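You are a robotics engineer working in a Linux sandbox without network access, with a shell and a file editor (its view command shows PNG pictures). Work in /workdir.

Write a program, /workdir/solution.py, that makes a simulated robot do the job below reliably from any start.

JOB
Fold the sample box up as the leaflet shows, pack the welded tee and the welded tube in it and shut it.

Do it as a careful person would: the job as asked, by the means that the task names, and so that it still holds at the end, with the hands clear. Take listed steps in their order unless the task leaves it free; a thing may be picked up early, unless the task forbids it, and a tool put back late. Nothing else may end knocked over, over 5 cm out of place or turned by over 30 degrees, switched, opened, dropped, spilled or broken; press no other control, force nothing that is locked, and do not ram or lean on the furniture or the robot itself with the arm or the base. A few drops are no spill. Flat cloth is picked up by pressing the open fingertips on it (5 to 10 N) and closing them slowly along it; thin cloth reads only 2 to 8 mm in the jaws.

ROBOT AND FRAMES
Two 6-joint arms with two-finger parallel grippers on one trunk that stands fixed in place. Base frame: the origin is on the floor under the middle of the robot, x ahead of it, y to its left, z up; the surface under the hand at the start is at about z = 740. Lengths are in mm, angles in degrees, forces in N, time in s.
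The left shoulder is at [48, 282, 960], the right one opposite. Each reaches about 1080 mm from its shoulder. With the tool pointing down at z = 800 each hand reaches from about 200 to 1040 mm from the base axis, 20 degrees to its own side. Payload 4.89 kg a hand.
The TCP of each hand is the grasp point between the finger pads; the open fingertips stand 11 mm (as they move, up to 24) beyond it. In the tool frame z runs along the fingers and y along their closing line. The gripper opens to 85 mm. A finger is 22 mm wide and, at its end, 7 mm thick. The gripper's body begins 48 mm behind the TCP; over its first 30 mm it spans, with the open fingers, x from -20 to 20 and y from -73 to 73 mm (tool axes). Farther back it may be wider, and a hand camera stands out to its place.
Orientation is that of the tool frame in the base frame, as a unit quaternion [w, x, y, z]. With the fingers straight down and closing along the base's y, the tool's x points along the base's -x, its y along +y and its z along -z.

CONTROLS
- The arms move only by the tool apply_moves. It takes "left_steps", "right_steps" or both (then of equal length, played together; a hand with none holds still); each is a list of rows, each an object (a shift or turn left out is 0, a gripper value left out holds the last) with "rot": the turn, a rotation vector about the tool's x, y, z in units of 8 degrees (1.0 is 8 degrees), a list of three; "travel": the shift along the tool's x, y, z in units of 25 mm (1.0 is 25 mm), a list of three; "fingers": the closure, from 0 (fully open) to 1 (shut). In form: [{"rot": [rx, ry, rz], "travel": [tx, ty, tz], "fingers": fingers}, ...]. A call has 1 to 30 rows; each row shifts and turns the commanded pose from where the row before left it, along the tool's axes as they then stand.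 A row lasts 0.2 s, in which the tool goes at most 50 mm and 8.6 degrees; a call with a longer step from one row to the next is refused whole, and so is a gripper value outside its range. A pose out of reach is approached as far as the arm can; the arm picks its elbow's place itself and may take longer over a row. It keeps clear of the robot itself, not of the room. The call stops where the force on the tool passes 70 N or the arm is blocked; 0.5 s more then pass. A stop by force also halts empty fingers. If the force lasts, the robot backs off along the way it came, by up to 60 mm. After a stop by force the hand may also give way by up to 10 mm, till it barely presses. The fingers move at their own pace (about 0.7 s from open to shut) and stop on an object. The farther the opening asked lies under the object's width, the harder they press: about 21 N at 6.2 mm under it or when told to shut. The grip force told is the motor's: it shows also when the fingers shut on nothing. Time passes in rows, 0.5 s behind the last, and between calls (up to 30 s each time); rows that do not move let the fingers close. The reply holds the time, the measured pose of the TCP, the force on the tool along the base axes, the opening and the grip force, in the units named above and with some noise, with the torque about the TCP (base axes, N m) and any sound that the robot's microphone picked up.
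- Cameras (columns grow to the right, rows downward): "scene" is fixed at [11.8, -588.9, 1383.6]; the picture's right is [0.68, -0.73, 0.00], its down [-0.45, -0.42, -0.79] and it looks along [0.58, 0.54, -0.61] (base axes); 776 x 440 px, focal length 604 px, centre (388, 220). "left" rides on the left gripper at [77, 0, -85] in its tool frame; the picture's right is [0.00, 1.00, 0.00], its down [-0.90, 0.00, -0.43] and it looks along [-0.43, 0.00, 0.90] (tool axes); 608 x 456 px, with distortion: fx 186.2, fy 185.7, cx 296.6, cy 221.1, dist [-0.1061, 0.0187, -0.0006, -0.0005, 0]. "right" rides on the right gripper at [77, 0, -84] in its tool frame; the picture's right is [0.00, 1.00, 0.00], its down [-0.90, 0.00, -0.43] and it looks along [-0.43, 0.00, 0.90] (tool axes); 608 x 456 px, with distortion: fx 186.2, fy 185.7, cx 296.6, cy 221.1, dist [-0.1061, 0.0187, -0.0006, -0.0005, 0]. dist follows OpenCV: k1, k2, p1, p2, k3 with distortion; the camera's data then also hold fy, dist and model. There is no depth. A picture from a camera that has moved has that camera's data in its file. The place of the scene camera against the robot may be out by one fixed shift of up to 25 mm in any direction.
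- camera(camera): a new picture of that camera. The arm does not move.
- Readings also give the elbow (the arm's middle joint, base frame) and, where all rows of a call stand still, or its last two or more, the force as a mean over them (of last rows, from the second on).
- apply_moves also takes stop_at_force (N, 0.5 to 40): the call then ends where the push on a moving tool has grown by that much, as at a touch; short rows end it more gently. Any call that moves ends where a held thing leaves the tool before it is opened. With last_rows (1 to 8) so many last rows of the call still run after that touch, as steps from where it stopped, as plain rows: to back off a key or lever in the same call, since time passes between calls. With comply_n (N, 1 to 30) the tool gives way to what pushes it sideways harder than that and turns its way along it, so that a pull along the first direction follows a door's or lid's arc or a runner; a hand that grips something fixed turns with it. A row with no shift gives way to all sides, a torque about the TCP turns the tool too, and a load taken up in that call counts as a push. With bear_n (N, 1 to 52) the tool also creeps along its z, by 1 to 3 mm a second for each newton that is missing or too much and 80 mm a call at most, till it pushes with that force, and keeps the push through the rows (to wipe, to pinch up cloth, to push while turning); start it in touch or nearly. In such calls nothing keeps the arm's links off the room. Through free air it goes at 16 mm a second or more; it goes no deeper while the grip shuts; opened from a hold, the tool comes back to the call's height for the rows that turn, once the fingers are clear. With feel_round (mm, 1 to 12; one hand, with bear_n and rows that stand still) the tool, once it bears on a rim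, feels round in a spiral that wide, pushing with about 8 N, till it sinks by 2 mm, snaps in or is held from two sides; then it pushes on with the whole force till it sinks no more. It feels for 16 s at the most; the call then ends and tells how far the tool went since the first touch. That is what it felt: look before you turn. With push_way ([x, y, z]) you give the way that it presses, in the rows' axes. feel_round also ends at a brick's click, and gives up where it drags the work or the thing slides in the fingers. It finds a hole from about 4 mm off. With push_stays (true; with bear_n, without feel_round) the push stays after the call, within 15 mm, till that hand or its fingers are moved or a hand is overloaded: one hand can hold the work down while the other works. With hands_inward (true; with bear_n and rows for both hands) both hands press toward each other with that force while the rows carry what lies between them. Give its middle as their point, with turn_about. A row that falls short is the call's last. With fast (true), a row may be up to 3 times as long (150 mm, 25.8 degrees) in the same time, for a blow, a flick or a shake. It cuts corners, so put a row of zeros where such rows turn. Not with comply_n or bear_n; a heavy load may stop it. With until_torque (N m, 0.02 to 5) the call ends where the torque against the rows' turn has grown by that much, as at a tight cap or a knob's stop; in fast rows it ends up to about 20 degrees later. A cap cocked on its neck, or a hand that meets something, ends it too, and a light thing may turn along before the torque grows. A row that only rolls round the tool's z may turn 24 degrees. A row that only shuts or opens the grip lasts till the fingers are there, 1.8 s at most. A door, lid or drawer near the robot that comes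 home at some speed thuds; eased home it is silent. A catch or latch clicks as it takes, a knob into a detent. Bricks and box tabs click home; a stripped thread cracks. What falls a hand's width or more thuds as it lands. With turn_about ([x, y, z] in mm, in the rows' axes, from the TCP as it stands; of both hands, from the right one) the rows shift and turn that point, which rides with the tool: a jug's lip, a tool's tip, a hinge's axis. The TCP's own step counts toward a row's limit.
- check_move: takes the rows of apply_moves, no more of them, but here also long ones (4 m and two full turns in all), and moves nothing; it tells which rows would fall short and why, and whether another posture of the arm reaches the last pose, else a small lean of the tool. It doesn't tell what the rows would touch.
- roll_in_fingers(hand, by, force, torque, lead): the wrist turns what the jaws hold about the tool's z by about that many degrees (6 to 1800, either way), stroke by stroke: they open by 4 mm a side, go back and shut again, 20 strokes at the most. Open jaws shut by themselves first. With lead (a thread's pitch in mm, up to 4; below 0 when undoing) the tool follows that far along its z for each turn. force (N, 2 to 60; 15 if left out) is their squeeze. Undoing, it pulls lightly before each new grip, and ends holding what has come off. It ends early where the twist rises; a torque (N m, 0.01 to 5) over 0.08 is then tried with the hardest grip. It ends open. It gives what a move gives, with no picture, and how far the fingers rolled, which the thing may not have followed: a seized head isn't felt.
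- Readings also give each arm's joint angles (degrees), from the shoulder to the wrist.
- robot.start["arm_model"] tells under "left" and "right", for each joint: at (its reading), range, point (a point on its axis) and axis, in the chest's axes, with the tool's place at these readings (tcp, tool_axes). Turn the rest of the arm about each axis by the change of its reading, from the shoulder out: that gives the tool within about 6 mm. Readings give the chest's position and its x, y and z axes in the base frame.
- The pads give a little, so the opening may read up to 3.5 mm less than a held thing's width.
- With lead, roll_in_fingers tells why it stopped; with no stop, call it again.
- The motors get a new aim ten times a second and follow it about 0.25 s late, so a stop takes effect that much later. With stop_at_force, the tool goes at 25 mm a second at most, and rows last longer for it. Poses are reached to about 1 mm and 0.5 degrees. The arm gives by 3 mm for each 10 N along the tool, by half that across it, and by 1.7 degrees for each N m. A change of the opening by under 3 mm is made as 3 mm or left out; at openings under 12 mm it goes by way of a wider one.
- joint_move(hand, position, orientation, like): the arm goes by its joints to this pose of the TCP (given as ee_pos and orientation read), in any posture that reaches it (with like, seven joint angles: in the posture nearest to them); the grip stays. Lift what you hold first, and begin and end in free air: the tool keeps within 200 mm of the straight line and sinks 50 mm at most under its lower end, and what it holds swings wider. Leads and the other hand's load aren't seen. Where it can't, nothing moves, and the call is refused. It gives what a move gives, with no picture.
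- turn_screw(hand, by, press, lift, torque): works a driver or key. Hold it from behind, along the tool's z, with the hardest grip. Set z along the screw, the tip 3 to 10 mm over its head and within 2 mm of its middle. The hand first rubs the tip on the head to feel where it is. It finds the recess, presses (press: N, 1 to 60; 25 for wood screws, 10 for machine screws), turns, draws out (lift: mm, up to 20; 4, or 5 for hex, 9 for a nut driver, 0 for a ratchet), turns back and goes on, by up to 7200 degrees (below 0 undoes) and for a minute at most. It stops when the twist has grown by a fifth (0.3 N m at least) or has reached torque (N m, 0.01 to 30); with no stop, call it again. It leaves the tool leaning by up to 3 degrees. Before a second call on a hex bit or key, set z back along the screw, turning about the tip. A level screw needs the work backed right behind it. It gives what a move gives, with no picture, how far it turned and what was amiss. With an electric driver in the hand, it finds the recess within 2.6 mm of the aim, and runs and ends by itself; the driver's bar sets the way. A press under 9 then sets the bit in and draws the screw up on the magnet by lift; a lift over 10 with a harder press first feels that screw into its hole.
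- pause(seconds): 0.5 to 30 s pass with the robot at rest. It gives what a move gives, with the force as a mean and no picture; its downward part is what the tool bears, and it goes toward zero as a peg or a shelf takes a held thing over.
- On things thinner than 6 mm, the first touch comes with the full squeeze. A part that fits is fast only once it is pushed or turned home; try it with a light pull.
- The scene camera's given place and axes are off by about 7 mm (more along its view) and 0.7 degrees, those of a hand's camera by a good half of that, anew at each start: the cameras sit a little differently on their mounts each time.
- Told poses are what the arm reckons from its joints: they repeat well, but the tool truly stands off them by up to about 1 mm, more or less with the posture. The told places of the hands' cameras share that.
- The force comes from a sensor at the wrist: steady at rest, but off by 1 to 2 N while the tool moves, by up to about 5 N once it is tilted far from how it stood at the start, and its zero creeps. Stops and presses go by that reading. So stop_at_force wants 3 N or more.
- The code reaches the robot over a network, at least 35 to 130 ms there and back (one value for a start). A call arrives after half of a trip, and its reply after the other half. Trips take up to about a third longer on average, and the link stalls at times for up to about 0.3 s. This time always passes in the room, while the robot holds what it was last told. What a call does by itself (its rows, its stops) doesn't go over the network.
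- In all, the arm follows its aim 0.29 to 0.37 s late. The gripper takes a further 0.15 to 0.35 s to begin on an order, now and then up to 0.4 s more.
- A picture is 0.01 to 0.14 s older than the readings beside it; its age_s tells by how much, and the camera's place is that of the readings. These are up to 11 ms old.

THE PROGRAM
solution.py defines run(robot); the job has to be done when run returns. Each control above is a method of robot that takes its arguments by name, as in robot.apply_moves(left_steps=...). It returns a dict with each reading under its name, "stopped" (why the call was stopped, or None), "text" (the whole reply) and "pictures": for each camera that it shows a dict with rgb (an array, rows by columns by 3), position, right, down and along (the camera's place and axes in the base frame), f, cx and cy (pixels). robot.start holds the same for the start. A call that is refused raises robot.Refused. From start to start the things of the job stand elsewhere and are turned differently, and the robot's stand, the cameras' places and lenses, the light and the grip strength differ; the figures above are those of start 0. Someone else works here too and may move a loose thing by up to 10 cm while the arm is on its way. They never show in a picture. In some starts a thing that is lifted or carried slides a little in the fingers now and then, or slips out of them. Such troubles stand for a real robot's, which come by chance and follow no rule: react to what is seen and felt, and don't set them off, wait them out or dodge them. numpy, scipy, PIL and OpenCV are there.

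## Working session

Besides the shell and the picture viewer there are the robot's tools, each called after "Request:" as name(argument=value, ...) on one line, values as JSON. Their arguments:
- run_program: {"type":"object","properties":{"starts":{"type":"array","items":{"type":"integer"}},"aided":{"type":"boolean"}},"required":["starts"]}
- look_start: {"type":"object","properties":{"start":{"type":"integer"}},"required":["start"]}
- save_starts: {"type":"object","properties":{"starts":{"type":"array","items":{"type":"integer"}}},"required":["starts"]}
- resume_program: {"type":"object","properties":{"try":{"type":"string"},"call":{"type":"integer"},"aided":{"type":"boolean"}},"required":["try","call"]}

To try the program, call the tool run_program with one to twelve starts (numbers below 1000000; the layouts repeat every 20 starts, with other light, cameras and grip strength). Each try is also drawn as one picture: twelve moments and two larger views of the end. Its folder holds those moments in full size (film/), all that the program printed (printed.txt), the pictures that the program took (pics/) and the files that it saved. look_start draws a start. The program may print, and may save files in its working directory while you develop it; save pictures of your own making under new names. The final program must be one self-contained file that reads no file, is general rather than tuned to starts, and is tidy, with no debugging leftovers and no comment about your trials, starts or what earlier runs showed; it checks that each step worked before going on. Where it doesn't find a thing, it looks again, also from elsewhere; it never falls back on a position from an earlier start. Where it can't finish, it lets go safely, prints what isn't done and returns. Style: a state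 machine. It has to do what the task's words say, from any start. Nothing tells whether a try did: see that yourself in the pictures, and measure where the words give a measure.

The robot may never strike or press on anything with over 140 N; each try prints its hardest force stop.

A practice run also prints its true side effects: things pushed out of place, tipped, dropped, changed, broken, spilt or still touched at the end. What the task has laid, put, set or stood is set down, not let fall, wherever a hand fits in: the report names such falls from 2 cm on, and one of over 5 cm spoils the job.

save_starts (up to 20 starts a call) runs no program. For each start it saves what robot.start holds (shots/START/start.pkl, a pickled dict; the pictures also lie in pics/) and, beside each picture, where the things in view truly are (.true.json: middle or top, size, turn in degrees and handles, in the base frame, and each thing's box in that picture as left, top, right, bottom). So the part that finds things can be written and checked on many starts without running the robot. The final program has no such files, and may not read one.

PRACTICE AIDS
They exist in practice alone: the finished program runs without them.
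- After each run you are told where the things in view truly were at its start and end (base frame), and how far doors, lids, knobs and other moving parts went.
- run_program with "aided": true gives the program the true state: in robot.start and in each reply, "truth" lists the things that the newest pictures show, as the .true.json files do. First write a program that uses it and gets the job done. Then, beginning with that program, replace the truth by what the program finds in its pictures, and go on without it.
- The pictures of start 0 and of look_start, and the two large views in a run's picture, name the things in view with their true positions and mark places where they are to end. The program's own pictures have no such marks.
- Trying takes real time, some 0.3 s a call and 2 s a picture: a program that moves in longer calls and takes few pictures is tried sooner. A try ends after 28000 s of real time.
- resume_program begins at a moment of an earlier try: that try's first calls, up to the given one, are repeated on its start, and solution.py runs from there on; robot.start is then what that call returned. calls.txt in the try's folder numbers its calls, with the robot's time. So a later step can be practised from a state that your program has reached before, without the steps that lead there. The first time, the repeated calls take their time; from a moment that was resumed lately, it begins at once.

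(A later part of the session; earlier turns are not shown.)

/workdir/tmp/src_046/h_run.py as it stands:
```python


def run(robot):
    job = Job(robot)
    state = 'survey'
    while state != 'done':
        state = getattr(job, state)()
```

```bash
cd /workdir; cat src/g_job.py src/h_run.py
```

```text
# ---------------------------------------------------------------------------------------------- the job

class Job:
    """The states of the job. Each looks, does what is left of its step, checks it, and returns the next state."""

    def __init__(self, robot):
        self.robot = robot
        self.left, self.right = Hand(robot, 'left'), Hand(robot, 'right')
        self.front = self.back = None   # the hands again, by the end of the box that they work from
        self.holder = None              # the hand that pins the box down
        self.box = None
        self.station = None             # the place on the table where the box is folded
        self.unsure = ()                # the creases that the last fold may have changed
        self.parts = {}

    # ---- looking

    def lid_raised(self):
        return 'back' in self.unsure

    def go_to_post(self, hand, y=150, z=170):
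        """Takes a hand to where it looks at the box from its own end, above all that stands on the table."""
        if hand is self.back and self.lid_raised():
            y, z = y + 150, 260
        end = 1 if hand is self.back else -1
        y = min(y + max(end * self.station.local(self.box.at([0, 0, 0]))[1], 0), 560)
        hand.hop(self.station.pose([35, end * y, z], width=85))

    def look(self, hand):
        """Measures the box anew. With the lid raised it takes both hands' cameras to see all of it."""
        hands = [hand]
        if self.lid_raised():
            self.unpin()
            hands = [self.front, self.back]
        for y, z in ((150, 170), (110, 250), (220, 250)):
            for hand in hands:
                self.go_to_post(hand, y, z)
            views = [hand.view() for hand in hands]
            if self.box.measure(views, self.unsure):
                return views[0]
        raise Trouble('the box does not look as it should')

    def spot(self, view, name, least):
        """Takes note of a part if a view shows it well enough, the nearer to where it was the better."""
        def rating(part):
            return part.match - part.distance(self.parts[name]) / 1000

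        seen = [part for part in sightings(view, self.station, name)
                if rating(part) > least and part.distance(self.parts[OTHER[name]]) > 22]
        if seen:
            self.parts[name] = max(seen, key=rating)
        return bool(seen)

    def find_part(self, hand, name):
        """Looks for a part where it was last seen or held, then from around there."""
        last = self.station.local(self.parts[name].middle())
        limit = self.station.local(self.box.at(-10 * Y))[1] if self.lid_raised() else np.inf
        for shift, least in (((0, 0, 130), 0.72), ((-40, -90, 190), 0.68), ((40, 90, 190), 0.64), ((0, 0, 150), 0.55)):
            x, y, z = last + shift
            hand.hop(self.station.pose([np.clip(x, -30, 70), min(y, limit), z], width=85))
            if self.spot(hand.view(), name, least):
                return
        raise Trouble(f'the {name} is not to be seen')

    def find_both_parts(self, views):
        """Picks the tee and the tube out of these views, and out of more from both ends of the table if in doubt."""
        seen = {name: [] for name in SHAPES}
        for y, hand in [*itertools.product((300, 520), (self.front, self.back)), (None, None)]:
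            for view, name in itertools.product(views, seen):
                seen[name] += sightings(view, self.station, name)
            pairs = [pair for pair in itertools.product(*seen.values()) if Part.distance(*pair) > 40]
            best = max(pairs, key=lambda pair: pair[0].match + pair[1].match, default=())
            if best and min(part.match for part in best) > (0.85 if hand else 0.65):
                self.parts = dict(zip(seen, best))
                return
            if hand:
                self.go_to_post(hand, y)
                views = [hand.view()]
        raise Trouble('the tee and the tube are not both to be seen')

    def calibrate(self, hand):
        """Learns how a hand's camera sits, from pictures of the flat blank from several sides; returns some of them."""
        middle, views = self.box.at([0, 60, 0]), []
        for bearing, x, y in ((0, 30, 110), (-70, -10, 0), (70, -10, 0), (0, 30, -30)):
            camera = rotation(UP * bearing * hand.side) @ -X
            hand.fly(tool_pose(middle + [x, y * hand.side, 170], camera=camera, width=85))
            views.append(hand.view())
        hand.fly(tool_pose(np.array([middle[0] + 30, 350 * hand.side, TABLE + 260]), width=85))
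        hand.mount[:] = 0
        self.box.search(views)
        if self.box.refine(views, POSE, hand.mount) < 0.9:
            hand.mount[:] = 0
            raise Trouble('the pictures of the blank do not agree')
        return [views[0], views[3], hand.view()]

    # ---- keeping the box still

    def place(self):
        """Moves the box toward the station, keeping it clear of the leaflet; tells whether it had to be moved."""
        box, station = self.box, self.station
        strict = min(box.state['side+'], box.state['side-']) < 60
        shift, angle = station.at([0, 0, 0]) - box.at([0, 0, 0]), station.state['yaw'] - box.state['yaw']
        askew = abs(angle) > (3 if strict else 8) and box.height('flap') < 8
        if askew and shift[0] > -12:
            self.go_to_post(self.back, 260)
            swing(self.front, self.back, box, angle)
            self.go_to_post(self.back, 260)
        elif askew or abs(shift[0]) > (5 if strict else 20) or abs(shift[1]) > (20 if strict else 35):
            shift *= X if askew else 1
            self.go_to_post(self.back, 250, 260)
            slide(self.front, box, shift)
        else:
            return False
        return True

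    def get_ready(self):
        """Parks any part that lies in the way, and has the box at the station."""
        self.unpin()
        for _ in range(14):
            view = self.look(self.front)
            for name in self.parts:
                self.spot(view, name, 0.75)
            if not (self.park_a_part() or self.place()):
                return
        raise Trouble('the box does not get to its place')

    def pin(self, holder, point, force=40):
        """Has one hand hold the box down at the station, and the other look at it."""
        self.get_ready()
        worker = self.back if holder is self.front else self.front
        if holder is self.back:
            self.look(holder)
        self.go_to_post(worker)
        aim = self.box.at(point)
        hold(holder, self.box, np.array(point, float), 30 if holder is self.front else -30, force)
        self.holder = holder
        if not self.lid_raised():
            self.look(worker)
        if np.linalg.norm(self.box.at(point) - aim) > 8:
            raise Trouble('the box was not where the fingers came down')

    def unpin(self):
        if self.holder:
            release(self.holder)
            self.go_to_post(self.holder)
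            self.holder = None

    def fold(self, hand, expected, action, *arguments):
        """Works on some creases, which should come to about the expected angles, and measures them."""
        self.unsure = tuple(expected)
        action(hand, self.box, *arguments)
        self.box.state.update(expected)
        self.look(hand)

    def require(self, crease, low, high=120):
        if not low <= self.box.state[crease] <= high:
            raise Trouble(f'the crease of the {crease.rstrip("+-")} stands at {self.box.state[crease]:.0f} degrees')

    def lift(self, hand, panel, expected, *arguments):
        """Gets a panel's edge far enough off the table for a finger to pass under it."""
        if self.box.height(panel) < 15:
            self.fold(hand, expected, scoop, *arguments)
        if self.box.height(panel) < 13:
            raise Trouble(f'the edge of the {panel.rstrip("+-")} did not come off the table')

    # ---- moving the parts

    def pick(self, hand, name):
        """Takes a part across its middle and lifts it a little; returns how far above its base it is held."""
        part = self.parts[name]
        along = rotation(UP * part.state['yaw'])[:, 0]
        camera = along * np.sign(along @ [-1, 0.5 * np.sign(part.state['y']), 0])
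        pointing = hand.downward(part.middle())
        depth = (8 if self.box.covers(part.middle()) else 6) + 28 * np.linalg.norm(pointing[:2])

        def pose(z):
            return tool_pose(part.middle() + UP * z, pointing, camera)

        hand.fly(pose(110), pose(40), width=56)
        if hand.touch(pose(depth), step=5):
            raise Trouble(f'the fingers came down on something at the {name}')
        now = copy.deepcopy(part).fit(hand.view())
        if now.match < 0.5 or now.distance(part) > 10:
            raise Trouble(f'the {name} is no longer where it was seen')
        if not 1.2 < hand.grip(0) < 42:
            raise Trouble(f'the {name} is not between the fingers')
        hand.carrying = True
        hand.move(pose(depth + 26))
        return depth

    def carry(self, hand, name, route, landing):
        """Takes the held part along a route and sets it down by touch."""
        try:
            hand.move(*route, step=16)
            if not hand.touch(landing, force=4):
                raise Trouble(f'the {name} found nothing to stand on')
        finally:
            self.parts[name].state.update(x=hand.p[0], y=hand.p[1])
        hand.carrying = False
        hand.grip(hand.opening() + 14)
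        hand.fly(hand.shifted(UP * 110))

    def in_the_way(self, points):
        """Whether any of these points is where the blank or the hands have to go, or on the lid's side."""
        x, y, _ = self.station.local(points).T
        if np.any((y > -210) | (abs(x) < 28) & (y > -295)):
            return True
        x, y, _ = self.box.local(points).T
        return bool(np.any((abs(x) < 165) & (y > -210)))

    def free_spot(self, hand):
        """A bare place on the table beyond the front end, within a hand's reach; else the middle of the blank."""
        self.go_to_post(self.front, 280)
        chart = TableMap([self.front.view()])
        around = np.array([[x, y, 0] for x in range(-54, 55, 6) for y in range(-36, 37, 6)])
        for y, x in itertools.product(range(-260, -500, -15), (90, -90, 60, -60, 0, 130)):
            spot = self.station.at([x, y, 0])
            in_reach = self.front.distance(spot) > NEAR and hand.distance(spot) < FAR
            if in_reach and chart.bare(spot + around) and not self.in_the_way(spot + around):
                return spot
        if hand is self.front:
            raise Trouble('there is no room to park a part')
        return self.box.at([0, 0, 0])

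    def park_a_part(self):
        """Moves one part out of the way of the folding; tells whether there was one to move."""
        names = [name for name, part in self.parts.items() if self.in_the_way(part.corners())]
        if not names or self.box.state['front'] > 80:
            return False
        name = min(names, key=lambda name: self.station.local(self.parts[name].middle())[1])
        hand, other = (self.front, self.back)[::1 if self.front.distance(self.parts[name].middle()) < FAR else -1]
        self.go_to_post(self.back, 330 if hand is self.back else 560, 260)
        spot = self.free_spot(hand)
        if other is self.front:
            self.go_to_post(other, 560, 260)
        self.find_part(hand, name)
        depth = self.pick(hand, name)
        inward = np.array([min(hand.p[0], self.station.state['x'] + 90), *hand.p[1:]])
        above = self.station.pose(self.station.local(spot) + UP * (depth + 26))
        self.carry(hand, name, [(inward, hand.R), (inward, above[1]), above], (above[0] - UP * 34, above[1]))
        self.go_to_post(hand, 330, 260)
        self.find_part(self.front, name)
        return True

    def is_packed(self, name):
        x, y, _ = self.box.local(self.parts[name].corners()).T
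        return abs(x).max() < 95 and abs(y).max() < 82

    def berth(self, name):
        """Where along the box a part is to lie: in the half that the other leaves free."""
        other = OTHER[name]
        return -25 if self.is_packed(other) and self.box.local(self.parts[other].middle())[1] > 0 else 28

    def put_in(self, name):
        hand, box, y = self.front, self.box, self.berth(name)
        route = [] if self.is_packed(name) else [[0, -150, 26], [0, -135, 64]]
        depth = self.pick(hand, name)
        route = [box.pose(point + UP * depth) for point in route + [[0, y, 64 if route else 29]]]
        self.carry(hand, name, route, box.pose([0, y, depth - 5]))

    def back_off(self):
        """Frees both hands after a setback, the one that holds the box last."""
        for hand in sorted((self.left, self.right), key=lambda hand: hand is self.holder):
            try:
                hand.retreat()
            except (Trouble, self.robot.Refused) as trouble:
                print(f'While drawing back: {trouble}.')
        self.holder = None

    # ---- the states

    def survey(self):
        hands = self.left, self.right
        for hand in hands:
            hand.fly(hand.shifted(UP * max(TABLE + 320 - hand.p[2], 0)), width=85)
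        for x, y in ((500, 300), (420, 160), (560, 450)):
            for hand in hands:
                hand.fly(tool_pose(np.array([x, y * hand.side, TABLE + 300]), width=85))
            views = [hand.view() for hand in hands]
            self.box = find_blank(views + [View(self.robot.camera(camera='scene')['pictures']['scene'], np.zeros(6))])
            if self.box:
                break
        else:
            raise Trouble('the blank is not to be seen')
        for hand in hands:
            hand.fly(tool_pose(np.array([500, 350 * hand.side, TABLE + 300]), width=85))
        views += self.calibrate(self.left) + self.calibrate(self.right)
        lid_side = self.box.lid_side
        self.front, self.back = hands[::-lid_side]
        y = np.clip(self.box.state['y'] * lid_side, -30, 0) * lid_side
        edge, yaw = TableMap(views).front_edge(y)
        self.station = Box(edge + INSET, y, yaw, lid_side)
        self.find_both_parts(views)
        return 'clear'

    def clear(self):
        self.get_ready()
        return 'sides'

    def sides(self):
        for s, mark in ((-1, '-'), (1, '+')):
            side = 'side' + mark
            if not 78 < self.box.state[side] < 112:
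                self.pin(self.front, [-13 * s, -35, CARD])
                self.lift(self.back, side, {side: 22}, np.array([140 * s, 10, 0]), s * X, 49, 32, Y)
                self.fold(self.back, {side: 94, 'front ear' + mark: -38, 'back ear' + mark: -38}, bend_side, s)
                self.require(side, 78, 112)
        return 'back_ears'

    def ears(self, hand, end, sy):
        for s, mark in ((1, '+'), (-1, '-')):
            ear = f'{end} ear{mark}'
            if self.box.state[ear] < 40:
                self.fold(hand, {ear: 84, 'side' + mark: 86}, bend_ear, s, sy)
                self.require(ear, 40)
                self.box.state[ear] = 84

    def back_ears(self):
        self.pin(self.front, [0, -5, CARD], 20)
        self.ears(self.back, 'back', 1)
        return 'front_ears'

    def front_ears(self):
        self.pin(self.back, [0, 25, CARD])
        self.ears(self.front, 'front', -1)
        return 'front_wall'

    def front_wall(self):
        if not self.holder:
            self.pin(self.back, [0, 25, CARD])
        if self.box.state['front'] < 38:
            self.lift(self.front, 'inner', {'top': 14, 'inner': 8}, np.array([0, -184, 0]), -Y, 51, 37)
            self.fold(self.front, {'front': 50, 'top': 16, 'inner': 2}, raise_front)
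            self.require('front', 38)
        return 'inner_wall'

    def inner_wall(self):
        if not self.holder:
            self.pin(self.back, [0, 25, CARD])
        locked = {'front': 89.5, 'top': 88, 'inner': 91.5}
        crease_front(self.front, self.box)
        roll_front(self.front, self.box)
        self.fold(self.front, locked, seat_front)
        self.require('front', 80)
        if self.box.height('inner') > 62:
            raise Trouble('the inner wall has come up again')
        self.box.state.update(locked | dict.fromkeys(('side+', 'side-', 'front ear+', 'front ear-'), 89.5))
        self.unsure = ()
        return 'back_wall'

    def back_wall(self):
        self.pin(self.front, [0, -30, CARD])
        self.lift(self.back, 'flap', {'lid': 6, 'flap': 11}, np.array([0, 323.6, 0]), Y, 193, 104)
        self.fold(self.back, {'back': 48, 'lid': 36, 'flap': 5}, raise_back)
        self.require('back', 30)
        self.require('lid', 20)
        return 'wings'

    def wings(self):
        for s, wing in ((-1, 'wing-'), (1, 'wing+')):
            if self.box.state[wing] < 80:
                self.pin(self.front, [0, -30, CARD])
                back, lid, flap = self.box.lid_angles()
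                self.fold(self.back, {wing: 103, 'back': back - 3, 'lid': lid, 'flap': flap}, bend_wing, s)
                self.require(wing, 80, 150)
                self.box.state[wing] = 103
                self.unsure = 'back', 'lid', 'flap'
        return 'flap'

    def flap(self):
        self.pin(self.front, [0, -30, CARD])
        self.fold(self.back, {'flap': 53, 'back': 37, 'lid': 30}, bend_flap)
        self.require('flap', 35)
        return 'pack'

    def pack(self):
        for name in self.parts:
            self.look(self.front)
            self.find_part(self.front, name)
            x, y, _ = self.box.local(self.parts[name].middle())
            if abs(x) < 140 and -140 < y < -80:
                # It has fallen so close to the front wall that no finger fits in between.
                slide(self.front, self.box, self.box.way(45 * Y), self.berth(name))
                return 'pack'
            if not self.is_packed(name) or abs(y) < 20 and not self.is_packed(OTHER[name]):
                self.put_in(name)
        self.look(self.front)
        for name in self.parts:
            self.find_part(self.front, name)
            if not self.is_packed(name):
                raise Trouble(f'the {name} is not in the box')
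        return 'shut'

    def is_shut(self):
        return self.box.state['back'] > 80 and self.box.height('lid') < 66

    def shut(self):
        self.look(self.front)
        if not self.is_shut():
            self.fold(self.front, {'back': 88, 'lid': 94, 'flap': 86}, shut_lid, self.back)
        if not self.is_shut():
            raise Trouble('the lid does not stay down')
        return 'done'


STATES = {
    'survey': 'find the blank and the parts',
    'clear': 'make room for the folding',
    'sides': 'stand the side walls up',
    'back_ears': 'turn the back ears in',
    'front_ears': 'turn the front ears in',
    'front_wall': 'stand the front wall up',
    'inner_wall': 'roll the inner wall over and lock it',
    'back_wall': 'stand the back wall and the lid up',
    'wings': "bend the lid's wings in",
    'flap': "bend the lid's flap in",
    'pack': 'pack the tee and the tube',
    'shut': 'shut the lid',
}
TRIES = 6


def run(robot):
    job, state, visits = Job(robot), 'survey', collections.Counter()
    while state != 'done' and visits[state] < TRIES:
        visits[state] += 1
        try:
            state = getattr(job, state)()
        except (Trouble, robot.Refused) as trouble:
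            print(f'Could not {STATES[state]}: {trouble}.')
            job.back_off()
    if state == 'done':
        print('The box is folded, packed and shut.')
    else:
        job.back_off()
        print('Not done: ' + '; '.join(list(STATES.values())[list(STATES).index(state):]) + '.')
```

```bash
cd /workdir; cat src/f_folds.py
```

```text
# ---------------------------------------------------------------------------------------------- the folds
# Points are in the box's frame, in mm. Creased card springs back by about two fifths of its bend, so each
# crease is bent well past where it is to stay, and held there for a while.

def hold(hand, box, point, lean, force):
    """Pins the box down with both open fingers, the wrist leaning out of the other hand's way."""
    def pose(height):
        return box.pose(point + UP * height, ray(lean - 90), -np.sign(lean) * Y, 68, 11)

    hand.fly(pose(105), pose(62 if point[2] < 10 else 12), width=68)
    if not hand.touch(pose(-5), step=5) or box.local(hand.tips())[2] > point[2] + 11 * sind(abs(lean)) + 5:
        raise Trouble('the fingers did not come down on the card as expected')
    hand.bear(force, -UP)


def release(hand):
    hand.move(hand.shifted(UP * 20), step=5)
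    hand.p = hand.measured()[0]
    hand.fly(hand.shifted(UP * 90))


def press_flat(hand, box, point, force, camera=-X, width=0):
    def pose(z):
        return tool_pose(box.at(point + UP * z), hand.downward(box.at(point)), box.way(camera), width)

    hand.fly(pose(110), pose(65 if box.state['side-'] or box.state['side+'] else 15), width=width)
    if not hand.touch(pose(-3), step=5) or box.local(hand.tips())[2] > 8:
        raise Trouble('the fingers did not come down on the card as expected')
    hand.bear(force, -UP)


def slide(hand, box, shift, y=0):
    """Slides the box over the table under two fingers, set abreast so that the drag does not fold them."""
    way = shift @ box.axes()
    press_flat(hand, box, y * Y, 15, -way * np.sign(way @ [1, 0.3, 0]), 70)
    hand.bear(15, -UP, hand.shifted(shift), step=6)
    box.state['x'] += shift[0]
    box.state['y'] += shift[1]
    release(hand)


def swing(pivot, hand, box, angle):
    """Turns the box about one hand's shut fingers, the other hand leading the flat lid round."""
    press_flat(pivot, box, -40 * Y, 6)
    press_flat(hand, box, 260 * Y, 25)
    centre = box.at(-40 * Y)
    turns = [rotation(UP * angle * t) for t in np.linspace(0, 1, 7)[1:]]
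    hand.bear(25, -UP, *[(centre + R @ (hand.p - centre), R @ hand.R) for R in turns], step=6)
    box.state['yaw'] += angle
    release(hand)
    release(pivot)


def scoop(hand, box, edge, outward, radius, height, camera=-X):
    """Lifts a flat panel: the back of the shut fingers presses on its edge and draws it up by friction."""
    def pose(gap, z):
        return box.pose(edge + outward * (gap + 6.5) + UP * z, camera=camera)

    def arc(z):
        return box.way(outward * np.sqrt(radius ** 2 - z ** 2) + UP * z)

    hand.fly(pose(6, 100), pose(6, 8), width=0)
    if not hand.touch(pose(6, -6), step=1.5):
        raise Trouble('there is no table beside the edge')
    ground = box.local(hand.tips())[2]
    if ground > 2:
        raise Trouble('the fingers came down on something beside the edge')
    hand.move(pose(6, ground - 0.3), pose(-1, ground - 0.3), step=3)
    inward = -box.way(outward)
    hand.bear(17, inward)
    heights = height * np.linspace(0, 1, 20 + height // 10)[1:] ** 1.6
    hand.bear(17, inward, *[hand.shifted(arc(z) - arc(0)) for z in heights])
    hand.pause(3)
    hand.move(hand.shifted(-inward * 30), step=5)
    hand.p = hand.measured()[0]
    hand.fly(hand.shifted(UP * 80))


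def bend_side(hand, box, s, top=165):
    """Sweeps a lifted side wall over toward the floor."""
    hinge, outward = np.array([91.5 * s, 20, 1.5]), s * X

    def pose(out, up):
        return box.pose(hinge + outward * out + UP * up, camera=Y)

    def arc(a):
        if a < 90:
            return pose(49.5 * cosd(a) + 9, max(40.5 * sind(a) - 8, 0))
        return pose(40.5 * cosd(a) + 1.5 * sind(a) + 6.5, 40.5 * sind(a) - 1.5 * cosd(a))

    hand.fly(pose(63.5, 100), pose(63.5, 0.5), width=0)
    hand.move(*[arc(a) for a in range(15, 131, 5)])
    hand.move(*[arc(a) for a in range(135, top + 1, 5)], rest=1)
    hand.pause(15)
    hand.move(*[arc(a) for a in range(top, 109, -5)], pose(4, 45), pose(16, 55), step=4)
    hand.fly(pose(25, 110))


def bend_ear(hand, box, sx, sy, top=155):
    """Sweeps an ear inward with the pad of the outer finger."""
    def pose(a, z=None):
        along, face = np.array([-sx * sind(a), sy * cosd(a), 0]), np.array([-sx * cosd(a), -sy * sind(a), 0])
        z = np.interp(a, [70, 120], [6.5, 18]) if z is None else z
        finger = ([91.5 * sx, 78.3 * sy, z] + np.interp(a, [20, 70], [42, 34]) * along
                  - (1.5 + 3.5 * abs(face[0]) + 11 * abs(face[1])) * face)
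        return box.pose(finger - sx * X * 26, camera=sy * Y, width=45)

    hand.fly(pose(-50, 70), width=45)
    hand.move(pose(-50), step=15)
    hand.move(*[pose(a) for a in range(-40, 41, 10)], step=5)
    hand.move(*[pose(a) for a in range(50, top + 1, 5)], step=6, rest=2)
    hand.move(*[pose(a) for a in range(top, 69, -10)], step=6)
    hand.fly(pose(70, 90))


def raise_front(hand, box):
    """Takes the lifted inner wall by its faces and stands the front wall up with it."""
    def pose(a, width=0):
        inner = 50 + a * 40 / 90
        point = [0, -81.5, 1.5] + 49.1 * ray(180 - a) + 6.7 * ray(180 - (a + inner) / 2) + (22 - a / 22) * ray(180 - inner)
        return box.jaws(point, 90 - inner, width)

    start = box.state['front'] if box.state['front'] > 10 else 0
    p, R = pose(start, 40)
    hand.fly((p + box.way([0, -35, 80]), R), (p + box.way([0, -35, 0]), R), width=40)
    hand.slip_in((p, R))
    hand.move(pose(start), width=0, rest=5)
    if not 1.2 < hand.opening() < 6:
        raise Trouble('the inner wall is not between the fingers')
    hand.move(*[pose(a) for a in np.linspace(start, 90, 19)[1:]], step=5)
    hand.pause(5)
    hand.move(pose(90, 25), width=25, rest=3)
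    hand.move(pose(50, 25))
    hand.fly(hand.drawn_back(50))


def crease_front(hand, box):
    """Pushes the inner wall over the top of the front wall."""
    def pose(a):
        point = [0, -81.5, 50.6] + 6.7 * ray(90 - a / 2) + 26 * ray(90 - a) + (1.5 + 6.5 * abs(sind(a - 70))) * ray(180 - a)
        return box.jaws(point, 20)

    p, R = pose(0)
    hand.fly(hand.shifted(box.way([0, -30, 0])), (p + box.way([0, -75, 0]), R), width=0)
    hand.move((p, R))
    hand.move(*[pose(a) for a in range(10, 111, 10)], step=3)
    hand.pause(10)
    hand.move(*[pose(a) for a in range(110, 49, -10)], step=4)
    hand.move(hand.shifted(box.way([0, -75, 0])))


def roll_front(hand, box):
    """With one finger behind the front wall, the other rolls the inner wall down over the ears."""
    def pose(y, z, lean, width):
        return box.jaws(np.array([0, y, z]), lean, width, -width / 2)

    hand.fly(pose(-165, 42, 45, 34), width=34)
    hand.move(pose(-83.5, 42, 45, 34), step=5)
    hand.move(*[pose(-83.5, z, lean, 34) for z, lean in ((42, 30), (40, 15), (34, 0), (24, 0))], pose(-83.5, 24, 0, 26), step=3)
    hand.grip(26)
    hand.move(pose(-83.5, 9, 0, 26), pose(-83.5, 9, 0, 20), step=3)
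    hand.grip(0)
    hand.move(pose(-83.5, 9, 0, 12), step=1, rest=4)
    hand.move(pose(-83.5, 12, 0, 10), step=1, rest=4)
    thickness = hand.opening()
    hand.grip(30)
    hand.fly(hand.shifted(UP * 90))
    if not 6.5 < thickness < 11.5:
        raise Trouble(f'the rolled front wall is {thickness:.0f} mm thick')


def seat_front(hand, box):
    """Presses on the wall's top, so that the tabs go down into their slots."""
    hand.fly(box.pose([0, -76, 100]), box.pose([0, -76, 57]), width=0)
    hand.bear(20, -UP)
    hand.pause(10)
    hand.move(box.pose([0, -76, 70]), step=4)
    hand.fly(box.pose([0, -76, 110]))


def along_lid(back, lid, distance):
    return [0, 81.5, 1.5] + 49.2 * ray(back) + distance * ray(back + lid)


def along_flap(back, lid, flap, distance):
    return along_lid(back, lid, 153.1) + distance * ray(back + lid + flap)


def flap_pose(box, back, lid, flap, distance=8):
    return box.jaws(along_flap(back, lid, flap, distance), back + lid + flap - 90)


def steer(hand, box, start, end, count, distance=8, step=12):
    """Leads the pinched flap from one set of angles (back wall, lid, flap) to another."""
    hand.move(*[flap_pose(box, *angles, distance) for angles in np.linspace(start, end, count + 1)[1:]], step=step)


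def pinch(hand, what):
    if not 1.2 < hand.grip(0) < 6:
        raise Trouble(f'the {what} is not between the fingers')


def take_flap(hand, box, distance):
    """Pinches the flap, which has to be off the table; returns the angles that back wall, lid and flap then have."""
    back, lid, flap = box.lid_angles()
    if back + lid + flap < 45:
        _, y, z = along_flap(back, lid, flap, 40)
        p, R = box.jaws(np.array([0, y + 28, max(z - 22, 7.5)]), -45, 50, 25)
        hand.fly((p + UP * 85, R), (p, R), width=50)
        hand.slip_in((p - box.way(50 * Y), R))
        back, lid = back + 2, max(lid, 18 - back)
        flap = 45 - back - lid
        hand.move(flap_pose(box, back, lid, flap, distance), step=6)
    else:
        hand.fly(flap_pose(box, back, lid, flap, 85), width=60)
        hand.slip_in(flap_pose(box, back, lid, flap, distance))
    pinch(hand, 'flap')
    return back, lid, flap


def raise_back(hand, box):
    """Bends the back wall up by the flap, and then the lid's crease."""
    steer(hand, box, take_flap(hand, box, 8), (90, 26, 5), 20, step=14)
    hand.pause(15)
    steer(hand, box, (90, 26, 5), (50, 70, 5), 8, step=10)
    hand.pause(10)
    steer(hand, box, (50, 70, 5), (50, 38, 5), 8, step=14)
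    hand.grip(60)
    hand.p = hand.measured()[0]
    hand.fly(hand.drawn_back(80))


def twist_wing(hand, box, s):
    """Pinches a wing from the flap's end and turns it about its crease."""
    back, lid = box.state['back'], box.state['lid']

    def pose(a, distance=105):
        out = cosd(a) * s * X + sind(a) * ray(back + lid + 90)
        return box.pose(along_lid(back, lid, distance) + 87 * s * X + 28 * out, -ray(back + lid), -s * out)

    start = np.clip(box.state['wing+' if s > 0 else 'wing-'], 0, 70)
    hand.fly(pose(start, 235), pose(start, 170), width=70)
    hand.slip_in(pose(start))
    pinch(hand, 'wing')
    hand.move(*[pose(a) for a in np.linspace(start, 105, 22)[1:]])
    hand.pause(3)
    hand.move(*[pose(a) for a in range(100, 59, -5)])
    hand.grip(22)
    hand.move(pose(60, 235), step=15)


def squeeze_wing(hand, box, s):
    """Lays a half bent wing flat on the lid between the fingers."""
    back, lid = box.state['back'], box.state['lid']
    up, face = ray(back + lid), ray(back + lid + 90)

    def pose(out, inward, width, distance=108):
        point = along_lid(back, lid, distance) + (87 + out) * s * X + inward * face
        return box.pose(point, -cosd(15) * up - sind(15) * s * X, -X, width, 11 * s)

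    hand.fly(pose(40, 5, 46, 235), pose(40, 5, 46), width=46)
    hand.move(pose(0, 5, 46), step=6)
    hand.move(pose(-8, 7, 46), step=3)
    hand.move(pose(-8, 10, 28), step=1.5, width=28, rest=3)
    hand.move(pose(-20, 8, 28), step=3)
    thickness = hand.grip(0)
    hand.pause(10)
    hand.grip(36)
    hand.move(pose(30, 8, 36), step=6)
    hand.move(pose(30, 8, 36, 235), step=15)
    if not 4 < thickness < 14:
        raise Trouble('wing and lid were not both between the fingers')


def bend_wing(hand, box, s):
    twist_wing(hand, box, s)
    squeeze_wing(hand, box, s)


def bend_flap(hand, box):
    back, lid, flap = take_flap(hand, box, 12)
    steer(hand, box, (back, lid, flap), (25, 20, 100), 24, 12, 10)
    hand.pause(1)
    steer(hand, box, (25, 20, 100), (0.8 * back + 5, 0.8 * lid + 4, 55), 11, 12, 10)
    hand.grip(30)
    hand.move(hand.drawn_back(60), step=10)


def lower_lid(hand, box):
    """One open finger pushes the lid over, while the other comes to stand the back wall upright."""
    def pose(back, lid, gap=0):
        return box.jaws(along_lid(back, lid, 68) + (1.5 + gap) * ray(back + lid - 90), -40, 75, -41.5)

    start = box.state['back'], box.state['lid']
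    p, R = pose(*start, 60)
    hand.fly((p + UP * 150, R), (p, R), width=75)
    hand.move(*[pose(*angles) for angles in np.linspace(start, (90, 43), 4)], pose(90, 55), step=6)


def tilt_lid(hand, box, lean):
    """Rocks about the finger on the back wall, so that the other finger brings the lid further down."""
    hand.move(box.jaws(np.array([0, 84, 36]), -lean, 75, 37.5), step=3)


def tuck_flap(hand, box):
    """Pushes the flap in behind the front wall, and the lid down with it."""
    def pose(lid, flap, gap=0):
        return box.jaws(along_flap(90, lid, flap, 33) + (1.5 + gap) * ray(lid + flap), 35, 0, 6.5)

    rest = box.state['flap']
    hand.fly(hand.shifted(box.way([0, -40, 40])), pose(60, rest, 40), pose(60, rest, 8), width=0)
    hand.move(*[pose(*angles) for angles in ((60, rest), (60, 75), (60, 95), (62, 110), (69, 110), (75, 108))], step=3)


def shut_lid(front, box, back):
    """Brings the lid over from behind, tucks the flap in from the front, and presses the lid home."""
    def above_lid(z):
        return box.jaws(np.array([0, -55, z]), 20)

    hold(front, box, np.array([0, -78.5, 52]), 45, 20)
    lower_lid(back, box)
    front.move(front.shifted(UP * 10), step=2)
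    front.p = front.measured()[0]
    tilt_lid(back, box, 40)
    tuck_flap(front, box)
    tilt_lid(back, box, 22)
    front.move(front.shifted(box.way(-30 * Y)), step=4)
    front.fly(front.shifted(UP * 50), above_lid(100))
    back.fly(back.drawn_back(100))
    if front.touch(above_lid(50), force=12) and box.local(front.tips())[2] > 58:
        raise Trouble('the lid does not go down')
    front.pause(10)
    front.move(above_lid(70), step=3)
```

```bash
cd /workdir; cat src/b_view.py src/c_blank.py src/d_parts.py
```

```text
# ---------------------------------------------------------------------------------------------- pictures

class View:
    """A picture, sorted by colour, and the camera that took it."""

    TABLE_SHARES = np.array([0.305, 0.370, 0.325])

    def __init__(self, picture, mount):
        self.picture, self.mount = picture, mount
        self.axes = np.column_stack([picture[k] for k in ('right', 'down', 'along')])
        self.focal = np.array([picture['f'], picture.get('fy', picture['f'])])
        self.centre = np.array([picture['cx'], picture['cy']])
        self.dist = np.array(picture.get('dist', [0] * 5), float)
        rgb = picture['rgb'].astype(np.float32) + 1
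        shares = rgb / rgb.sum(2, keepdims=True)
        green = (shares[..., 1] - shares[..., 0] > 0.035) & (shares[..., 1] > shares[..., 2]) & (rgb.sum(2) > 120)
        if green.sum() > 500:
            rgb *= (self.TABLE_SHARES / np.median(shares[green], axis=0)).astype(np.float32)
        self.rgb = rgb
        soft = cv2.GaussianBlur(rgb, (0, 0), 0.8)
        total = soft.sum(2)
        red, yellow = (soft[..., 0] - soft[..., 1]) / total, (soft[..., 1] - soft[..., 2]) / total
        self.table = (red < -0.035) & (yellow > 0.01) & (total > 90)
        self.card = (red > 0.025) & (red < 0.14) & (yellow > 0.04) & (yellow < 0.16) & (total > 70)
        self.other = ~self.table & ~self.card & (total > 150)

    def frame(self):
        """The camera's place and axes, corrected by what is known of its mount."""
        return self.picture['position'] + self.axes @ self.mount[:3], self.axes @ rotation(self.mount[3:])

    def project(self, points):
        place, axes = self.frame()
        p = (points - place) @ axes
        x, y = np.moveaxis(p[..., :2] / np.maximum(p[..., 2:], 1.0), -1, 0)
        shrink = np.minimum(1, 3 / np.maximum(np.hypot(x, y), 1e-9))
        x, y = x * shrink, y * shrink
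        k1, k2, p1, p2, k3 = self.dist
        r = x * x + y * y
        g = 1 + r * (k1 + r * (k2 + r * k3))
        bent = np.stack([x * g + 2 * p1 * x * y + p2 * (r + 2 * x * x), y * g + p1 * (r + 2 * y * y) + 2 * p2 * x * y], -1)
        return bent * self.focal + self.centre

    @staticmethod
    def sample(image, pixels, outside=0):
        pixels = pixels.astype(np.float32)
        return cv2.remap(np.asarray(image, np.float32), pixels[..., 0], pixels[..., 1], cv2.INTER_LINEAR,
                         borderMode=cv2.BORDER_CONSTANT, borderValue=outside)

    def cover(self, outlines):
        """The pixels that these flat outlines in space cover."""
        mask = np.zeros(self.card.shape, np.uint8)
        for outline in outlines:
            cv2.fillPoly(mask, [np.round(self.project(outline) * 16).astype(np.int32)], 1, shift=4)
        return mask

    @staticmethod
    def total(votes, cover):
        return cv2.mean(votes, cover)[0] * cv2.countNonZero(cover)

    def rim(self, pixels, normals, reach):
        """Along each normal, where card gives way to table (in pixels from the point), or nan."""
        steps = np.arange(-reach - 3, reach + 3.1, 0.5)
        line = pixels[:, None] + steps[:, None] * normals[:, None]
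        aside = normals[:, None, ::-1] * [1, -1]
        colour = sum(self.sample(self.rgb, line + k * aside) for k in (-1, 0, 1))
        redness = colour[..., 0] - 0.8 * colour[..., 1]
        fall = (redness[:, :-4] - redness[:, 4:])[:, 3:-3]
        before, peak, after = fall[:, :-2], fall[:, 1:-1], fall[:, 2:]
        fits = (self.sample(self.card, line)[:, :-12] > 0.5) & (self.sample(self.table, line)[:, 12:] > 0.5)
        fits &= (peak >= before) & (peak >= after) & (peak > 15)
        places = steps[6:-6] + 0.25 * (after - before) / np.maximum(2 * peak - before - after, 1e-3)
        best = np.arange(len(pixels)), np.argmax(peak * fits * (1 - 0.3 * abs(steps[6:-6]) / reach), axis=1)
        return np.where(fits[best], places[best], np.nan)


class TableMap:
    """What some views show of the table's plane, on a grid."""

    CELL = 3.0
    GRID = np.stack(np.meshgrid(np.arange(150, 1000, CELL), np.arange(-750, 750, CELL), [TABLE], indexing='ij'), -1)[:, :, 0]

    def __init__(self, views, height=0):
        self.table = self.card = self.other = False
        for view in views:
            pixels = view.project(self.GRID + UP * height)
            self.table = self.table | (view.sample(view.table, pixels) > 0.9)
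            self.card = self.card | (view.sample(view.card, pixels) > 0.9)
            self.other = self.other | (view.sample(view.other, pixels) > 0.5)

    def bare(self, points):
        cells = np.round((points - self.GRID[0, 0])[:, :2] / self.CELL).astype(int)
        return bool(np.all((cells >= 0) & (cells < self.table.shape)) and self.table[tuple(cells.T)].mean() > 0.99)

    def front_edge(self, y):
        """The x of the table's front edge at a y, and how the edge is turned."""
        first = np.argmax(self.table, axis=0)
        columns = [j for j, i in enumerate(first) if i > 3 and self.table[i:i + 8, j].all() and not self.card[:i, j].any()]
        if len(columns) < 60:
            raise Trouble('the edge of the table is not to be seen')
        points = self.GRID[first[columns], columns]
        slope, offset = siegelslopes(points[:, 0], points[:, 1] - y)
        for _ in range(2):
            near = abs(points[:, 0] - offset - slope * (points[:, 1] - y)) < 6
            slope, offset = np.polyfit(points[near, 1] - y, points[near, 0], 1)
        return offset, -np.degrees(np.arctan(slope))

    def patches(self, mask, thinnest):
        """The points of each patch in a mask, the largest patch first."""
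        size = int(thinnest / self.CELL) | 1
        mask = cv2.morphologyEx(mask.astype(np.uint8), cv2.MORPH_OPEN, np.ones((size, size), np.uint8))
        count, labels = cv2.connectedComponents(mask)
        return sorted((self.GRID[labels == i] for i in range(1, count)), key=len, reverse=True)


def climb(score, state, steps, halvings):
    """Changes values of a state, in ever finer steps, as long as that raises the score."""
    best = score()
    for scale in 0.5 ** np.arange(halvings + 1):
        rising = True
        while rising:
            rising = False
            for name, sign in itertools.product(steps, (1, -1)):
                before = state[name]
                state[name] += sign * scale * steps[name]
                value = score()
                if value > best:
                    best, rising = value, True
                else:
                    state[name] = before
    return best


# ---------------------------------------------------------------------------------------------- the box

class Panel:
    """One flat piece of the blank, in the flat blank's frame: x across, y toward the lid, 0 amid the floor."""

    def __init__(self, parent, hinge, outward, corners):
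        self.parent = parent
        self.hinge = np.array([*hinge, CARD / 2])
        self.axis = np.cross([*outward, 0], UP)
        corners = np.array(corners, float)
        ends = np.roll(corners, -1, axis=0)
        sense = np.sign(np.sum(corners[:, 0] * ends[:, 1] - corners[:, 1] * ends[:, 0]))
        outline, points, normals = [], [], []
        for a, b in zip(corners, ends):
            length = np.linalg.norm(b - a)
            outline += list(np.linspace(a, b, int(length / 25) + 1, endpoint=False))
            along = np.linspace(a, b, 2 * int(length / 6) + 1)[1::2]
            points += list(along)
            normals += [sense * np.array([b[1] - a[1], a[0] - b[0], 0]) / length] * len(along)
        self.outline, self.points = (np.column_stack([p, np.full(len(p), CARD / 2)]) for p in (outline, points))
        self.normals = np.array(normals)


def lay_out_blank():
    def both(half):
        return half + [(-x, y) for x, y in reversed(half)]

    panels = {
        'floor': Panel(None, (0, 0), (0, 0), both([(91.5, -81.5), (91.5, 81.5)])),
        'front': Panel('floor', (0, -81.5), (0, -1), both([(92.5, -81.5), (92.5, -130.6)])),
        'top': Panel('front', (0, -130.6), (0, -1), both([(88.5, -130.6), (88.3, -137.3)])),
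        'inner': Panel('top', (0, -137.3), (0, -1), both([(88.3, -137.3), (85.2, -183.8), (67, -183.8), (66, -186.7),
                                                          (34, -186.7), (33, -183.8)])),
        'back': Panel('floor', (0, 81.5), (0, 1), both([(91.5, 81.5), (91.5, 130.7)])),
        'lid': Panel('back', (0, 130.7), (0, 1), both([(87, 130.7), (87, 283.8)])),
        'flap': Panel('lid', (0, 283.8), (0, 1), both([(81.5, 283.8), (70.5, 323.6)])),
    }
    for s, mark in ((1, '+'), (-1, '-')):
        def mirrored(corners):
            return [(s * x, y) for x, y in corners]

        side = 'side' + mark
        panels[side] = Panel('floor', (s * 91.5, 0), (s, 0), mirrored([(91.5, -78.3), (140, -78.3), (140, 78.3), (91.5, 78.3)]))
        panels['front ear' + mark] = Panel(side, (0, -78.3), (0, -1), mirrored(
            [(94.5, -78.3), (138, -78.3), (138, -117.5), (127.5, -137.3), (94.5, -137.3)]))
        panels['back ear' + mark] = Panel(side, (0, 78.3), (0, 1), mirrored(
            [(94.5, 78.3), (138, 78.3), (138, 115), (127.5, 134.3), (94.5, 134.3)]))
        panels['wing' + mark] = Panel('lid', (s * 87, 0), (s, 0), mirrored(
            [(87, 137), (95, 138.7), (102, 143.7), (109.5, 151.3), (114.5, 158.4), (127.2, 180.6), (127.2, 260.5), (87, 276.5)]))
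    return panels


PANELS = lay_out_blank()
POSE = ('x', 'y', 'yaw')


class Box:
    """Where the box is and how far each crease is folded, in degrees from flat.

    Its frame has x away from the robot and y toward the lid, so it is a mirror image when the lid is to the right.
    """

    def __init__(self, x, y, yaw, lid_side):
        self.lid_side = lid_side
        self.state = dict.fromkeys(PANELS, 0.0) | {'x': x, 'y': y, 'yaw': yaw}

    def way(self, vector):
        return self.axes() @ vector

    def axes(self):
        return rotation(UP * self.state['yaw']) * [1, self.lid_side, 1]

    def at(self, point):
        return self.way(point) + [self.state['x'], self.state['y'], TABLE]

    def local(self, points):
        return (points - self.at([0, 0, 0])) @ self.axes()

    def pose(self, point, pointing=-UP, camera=-X, width=0, edge=0):
        """The TCP's pose with the fingertips at a point: their middle, or a place `edge` mm toward the camera."""
        return tool_pose(self.at(point), self.way(pointing), self.way(camera), width, edge)

    def jaws(self, point, lean, width=0, aside=0):
        """The same with the wrist leaning to the front, for a place `aside` mm toward the finger on the lid's side."""
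        return self.pose(point - aside * ray(lean), ray(lean - 90), width=width)

    def covers(self, point):
        """Whether a point of the table is on the card, or near it."""
        x, y, _ = self.local(point)
        return abs(x) < 170 and -220 < y < 360

    def frames(self):
        """Each panel's rotation and shift, from the flat blank's frame to the base frame."""
        frames = {'floor': (self.axes(), self.at([0, 0, 0]))}
        for name, panel in PANELS.items():
            if panel.parent:
                R, t = frames[panel.parent]
                turned = R @ rotation(panel.axis * self.state[name])
                frames[name] = turned, t + (R - turned) @ panel.hinge
        return frames

    def outlines(self):
        return [PANELS[name].outline @ R.T + t for name, (R, t) in self.frames().items()]

    def height(self, name):
        """How far a panel stands up from the table."""
        R, t = self.frames()[name]
        return np.max(PANELS[name].outline @ R[2] + t[2]) - TABLE

    def lid_angles(self):
        return self.state['back'], self.state['lid'], self.state['flap']

    def edges(self):
        """Points along all panels' edges, their outward normals and their panels' normals."""
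        rows = [(PANELS[name].points @ R.T + t, PANELS[name].normals @ R.T, np.tile(R[:, 2], (len(PANELS[name].points), 1)))
                for name, (R, t) in self.frames().items()]
        return [np.vstack(column) for column in zip(*rows)]

    def overlap(self, views):
        """A score of how well the box covers card, and not table, in the views."""
        votes = [cv2.erode(view.card.astype(np.uint8), np.ones((5, 5), np.uint8)) - 0.2 * view.other - view.table for view in views]

        def score():
            outlines = self.outlines()
            return sum(view.total(vote, view.cover(outlines)) for view, vote in zip(views, votes))
        return score

    def search(self, views):
        """Finds the pose roughly, from up to a hand's breadth off."""
        return climb(self.overlap(views), self.state, {'x': 24, 'y': 24, 'yaw': 8}, 3)

    def scan(self, views, crease):
        """Sets a crease to the angle that suits the views best, near its present one if they do not tell."""
        score, present = self.overlap(views), self.state[crease]

        def rate(angle):
            self.state[crease] = angle
            return score() - 2 * abs(angle - present)
        self.state[crease] = float(max([present, *range(-48 if 'ear' in crease else 0, 112, 3)], key=rate))

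    def silhouette(self, view):
        """The edge points on the box's outline in a view: their numbers, faces, pixels and outward normals."""
        points, normals, faces = self.edges()
        middle = view.project(points)
        along = view.project(points + np.cross(normals, faces)) - middle
        out = along[:, ::-1] * [1, -1] / (np.linalg.norm(along, axis=1, keepdims=True) + 1e-9)
        cover = view.cover(self.outlines())
        covered = view.sample(cover, middle[:, None] + np.array([-3, 3, -5, 5])[:, None] * out[:, None], 1)
        lead = covered[:, ::2].sum(1) - covered[:, 1::2].sum(1)
        lead = np.where(lead == 0, np.sum((view.project(points + normals) - middle) * out, 1), lead)
        out *= np.sign(lead)[:, None]
        free = np.where(lead > 0, covered[:, 1::2].sum(1), covered[:, ::2].sum(1)) < 0.2
        face = np.sign(np.sum((view.project(points + faces) - middle) * out, 1)) * CARD / 2
        kept = np.flatnonzero(free & (np.linalg.norm(along, axis=1) > 0.15))
        return kept, face[kept, None], view.project((points + faces * face[:, None])[kept]), out[kept]

    def refine(self, views, names, mount=None):
        """Fits these values of the state, and a camera's mount, to the card's outline; returns the share that matches."""
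        values = np.array([self.state[name] for name in names] + ([] if mount is None else list(mount)), float)
        spread = np.array([15] * len(names) + ([] if mount is None else [5] * 3 + [0.6] * 3))
        expected = values.copy()
        expected[len(names):] = 0

        def offsets(values, matches):
            self.state.update(zip(names, values))
            if mount is not None:
                mount[:] = values[len(names):]
            points, _, faces = self.edges()
            return np.concatenate([np.sum((view.project(points[kept] + faces[kept] * face) - seen) * out, 1)
                                   for view, kept, face, seen, out in matches])

        for reach in (8, 5, 3, 2, 2):
            matches, judged = [], 0
            for view in views:
                kept, face, pixels, out = self.silhouette(view)
                if len(kept):
                    shift = view.rim(pixels, out, reach)
                    hit = np.isfinite(shift)
                    matches.append((view, kept[hit], face[hit], (pixels + shift[:, None] * out)[hit], out[hit]))
                    near = view.sample(view.card | view.table, pixels[:, None] + np.array([[-3], [3]]) * out[:, None])
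                    judged += np.sum(hit | (near.min(1) > 0.5))
            if sum(len(match[1]) for match in matches) < 20:
                return 0.0
            errors = offsets(values, matches)
            slopes = np.column_stack([(offsets(values + step, matches) - errors) / 0.01 for step in 0.01 * np.eye(len(values))])
            change = np.zeros(len(values))
            for _ in range(4):
                weights = 1 / (1 + ((errors + slopes @ change) / (reach / 4)) ** 2)
                change = np.linalg.solve((slopes.T * weights) @ slopes + np.diag(1 / spread ** 2),
                                         (expected - values) / spread ** 2 - (slopes.T * weights) @ errors)
            values = values + change
            errors = offsets(values, matches)
        return np.sum(abs(errors) < 1.2) / judged

    def measure(self, views, creases):
        """Fits the box to new views, as it is expected to be and from further off; tells whether it matches them."""
        expected, score, fits = dict(self.state), self.overlap(views), []
        for effort in range(3):
            self.state = dict(expected)
            if effort == 2:
                self.search(views)
            for crease in list(creases) * effort:
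                self.scan(views, crease)
            if self.refine(views, POSE + creases) > 0.6:
                fits.append((score() - 60 * effort, self.state))
        self.state = max(fits, key=lambda fit: fit[0])[1] if fits else expected
        return bool(fits)


def find_blank(views):
    """The flat blank, roughly, wherever it lies and whichever way; None if the views do not show it."""
    chart = TableMap(views)
    patches = chart.patches(chart.card & ~chart.table, 20)
    if not patches or len(patches[0]) * chart.CELL ** 2 < 30000:
        return None
    middle = patches[0].mean(0)
    guesses = []
    for yaw, lid_side in itertools.product(range(-75, 90, 15), (1, -1)):
        box = Box(0, 0, yaw, lid_side)
        box.state['x'], box.state['y'], _ = middle - box.way([0, 50, 0])
        guesses.append(box)
    guesses.sort(key=lambda box: -box.overlap(views)())
    return max((next(box for box in guesses if box.lid_side == side) for side in (1, -1)), key=lambda box: box.search(views))


# ---------------------------------------------------------------------------------------------- the parts

TEE = np.array([(-20, 0), (20, 0), (20, 3), (5, 3), (1.5, 6.5), (1.5, 21), (-1.5, 21), (-1.5, 6.5), (-5, 3), (-20, 3)])
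TOPPLED_TEE = (TEE - [20, 3]) @ rotation(UP * 135.8)[:2, :2] - [13.3, 0]
TUBE = np.array([(-10, 0), (10, 0), (10, 20), (-10, 20)])
SHAPES = {  # each part's length, and the cross-sections of the ways it can lie, with their odds
    'tee': (80, [(TEE, 1), (TOPPLED_TEE, 0.9), (TOPPLED_TEE * [-1, 1], 0.9)]),
    'tube': (90, [(TUBE, 1)]),
}
OTHER = {'tee': 'tube', 'tube': 'tee'}


class Part:
    """A welded sample lying on the table or on the card: a cross-section drawn out along its yaw."""

    def __init__(self, length, section, x, y, yaw):
        self.length, self.section = length, section
        self.state = {'x': x, 'y': y, 'yaw': yaw}
        self.match = 0.0

    def middle(self):
        return np.array([self.state['x'], self.state['y'], TABLE])

    def distance(self, other):
        return np.linalg.norm(self.middle() - other.middle())

    def corners(self):
        ends = [np.column_stack([np.full(len(self.section), s * self.length / 2), self.section]) for s in (1, -1)]
        return np.vstack(ends) @ rotation(UP * self.state['yaw']).T + self.middle()

    def outlines(self):
        a, b = np.split(self.corners(), 2)
        return [a, b, *np.stack([a, b, np.roll(b, 1, axis=0), np.roll(a, 1, axis=0)], axis=1)]

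    def fit(self, view, odds=1):
        """Fits the pose to a view; `match` tells how well shape and picture cover each other, if all of it is in view."""
        ground = view.table | view.card
        votes = view.other - 1.0 * ground
        climb(lambda: view.total(votes, view.cover(self.outlines())), self.state, {'x': 4, 'y': 4, 'yaw': 4}, 3)
        cover = view.cover(self.outlines())
        if cover[10:-10, 10:-10].sum() == cover.sum():
            around = cv2.dilate(cover, np.ones((13, 13), np.uint8)) > cv2.dilate(cover, np.ones((3, 3), np.uint8))
            self.match = odds * np.sum(view.other & (cover > 0)) / (cover.sum() + np.sum(around & ~ground) + 1)
        return self


def sightings(view, station, name):
    """All on the table that could be this part, by what a view shows."""
    chart = TableMap([view], 10)
    length, stances = SHAPES[name]
    parts = []
    for patch in chart.patches(chart.other, 9):
        (x, y), sizes, angle = cv2.minAreaRect(patch[:, :2].astype(np.float32))
        if 60 < max(sizes) < 140 and min(sizes) < 80 and np.linalg.norm(patch[0] - view.frame()[0]) < 700:
            yaw = angle + 90 * (sizes[1] > sizes[0])
            parts += [Part(length, section, x, y, yaw).fit(view, odds) for section, odds in stances]
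    return [part for part in parts if part.match > 0.6 and station.local(part.middle())[0] > 10 - INSET]
```

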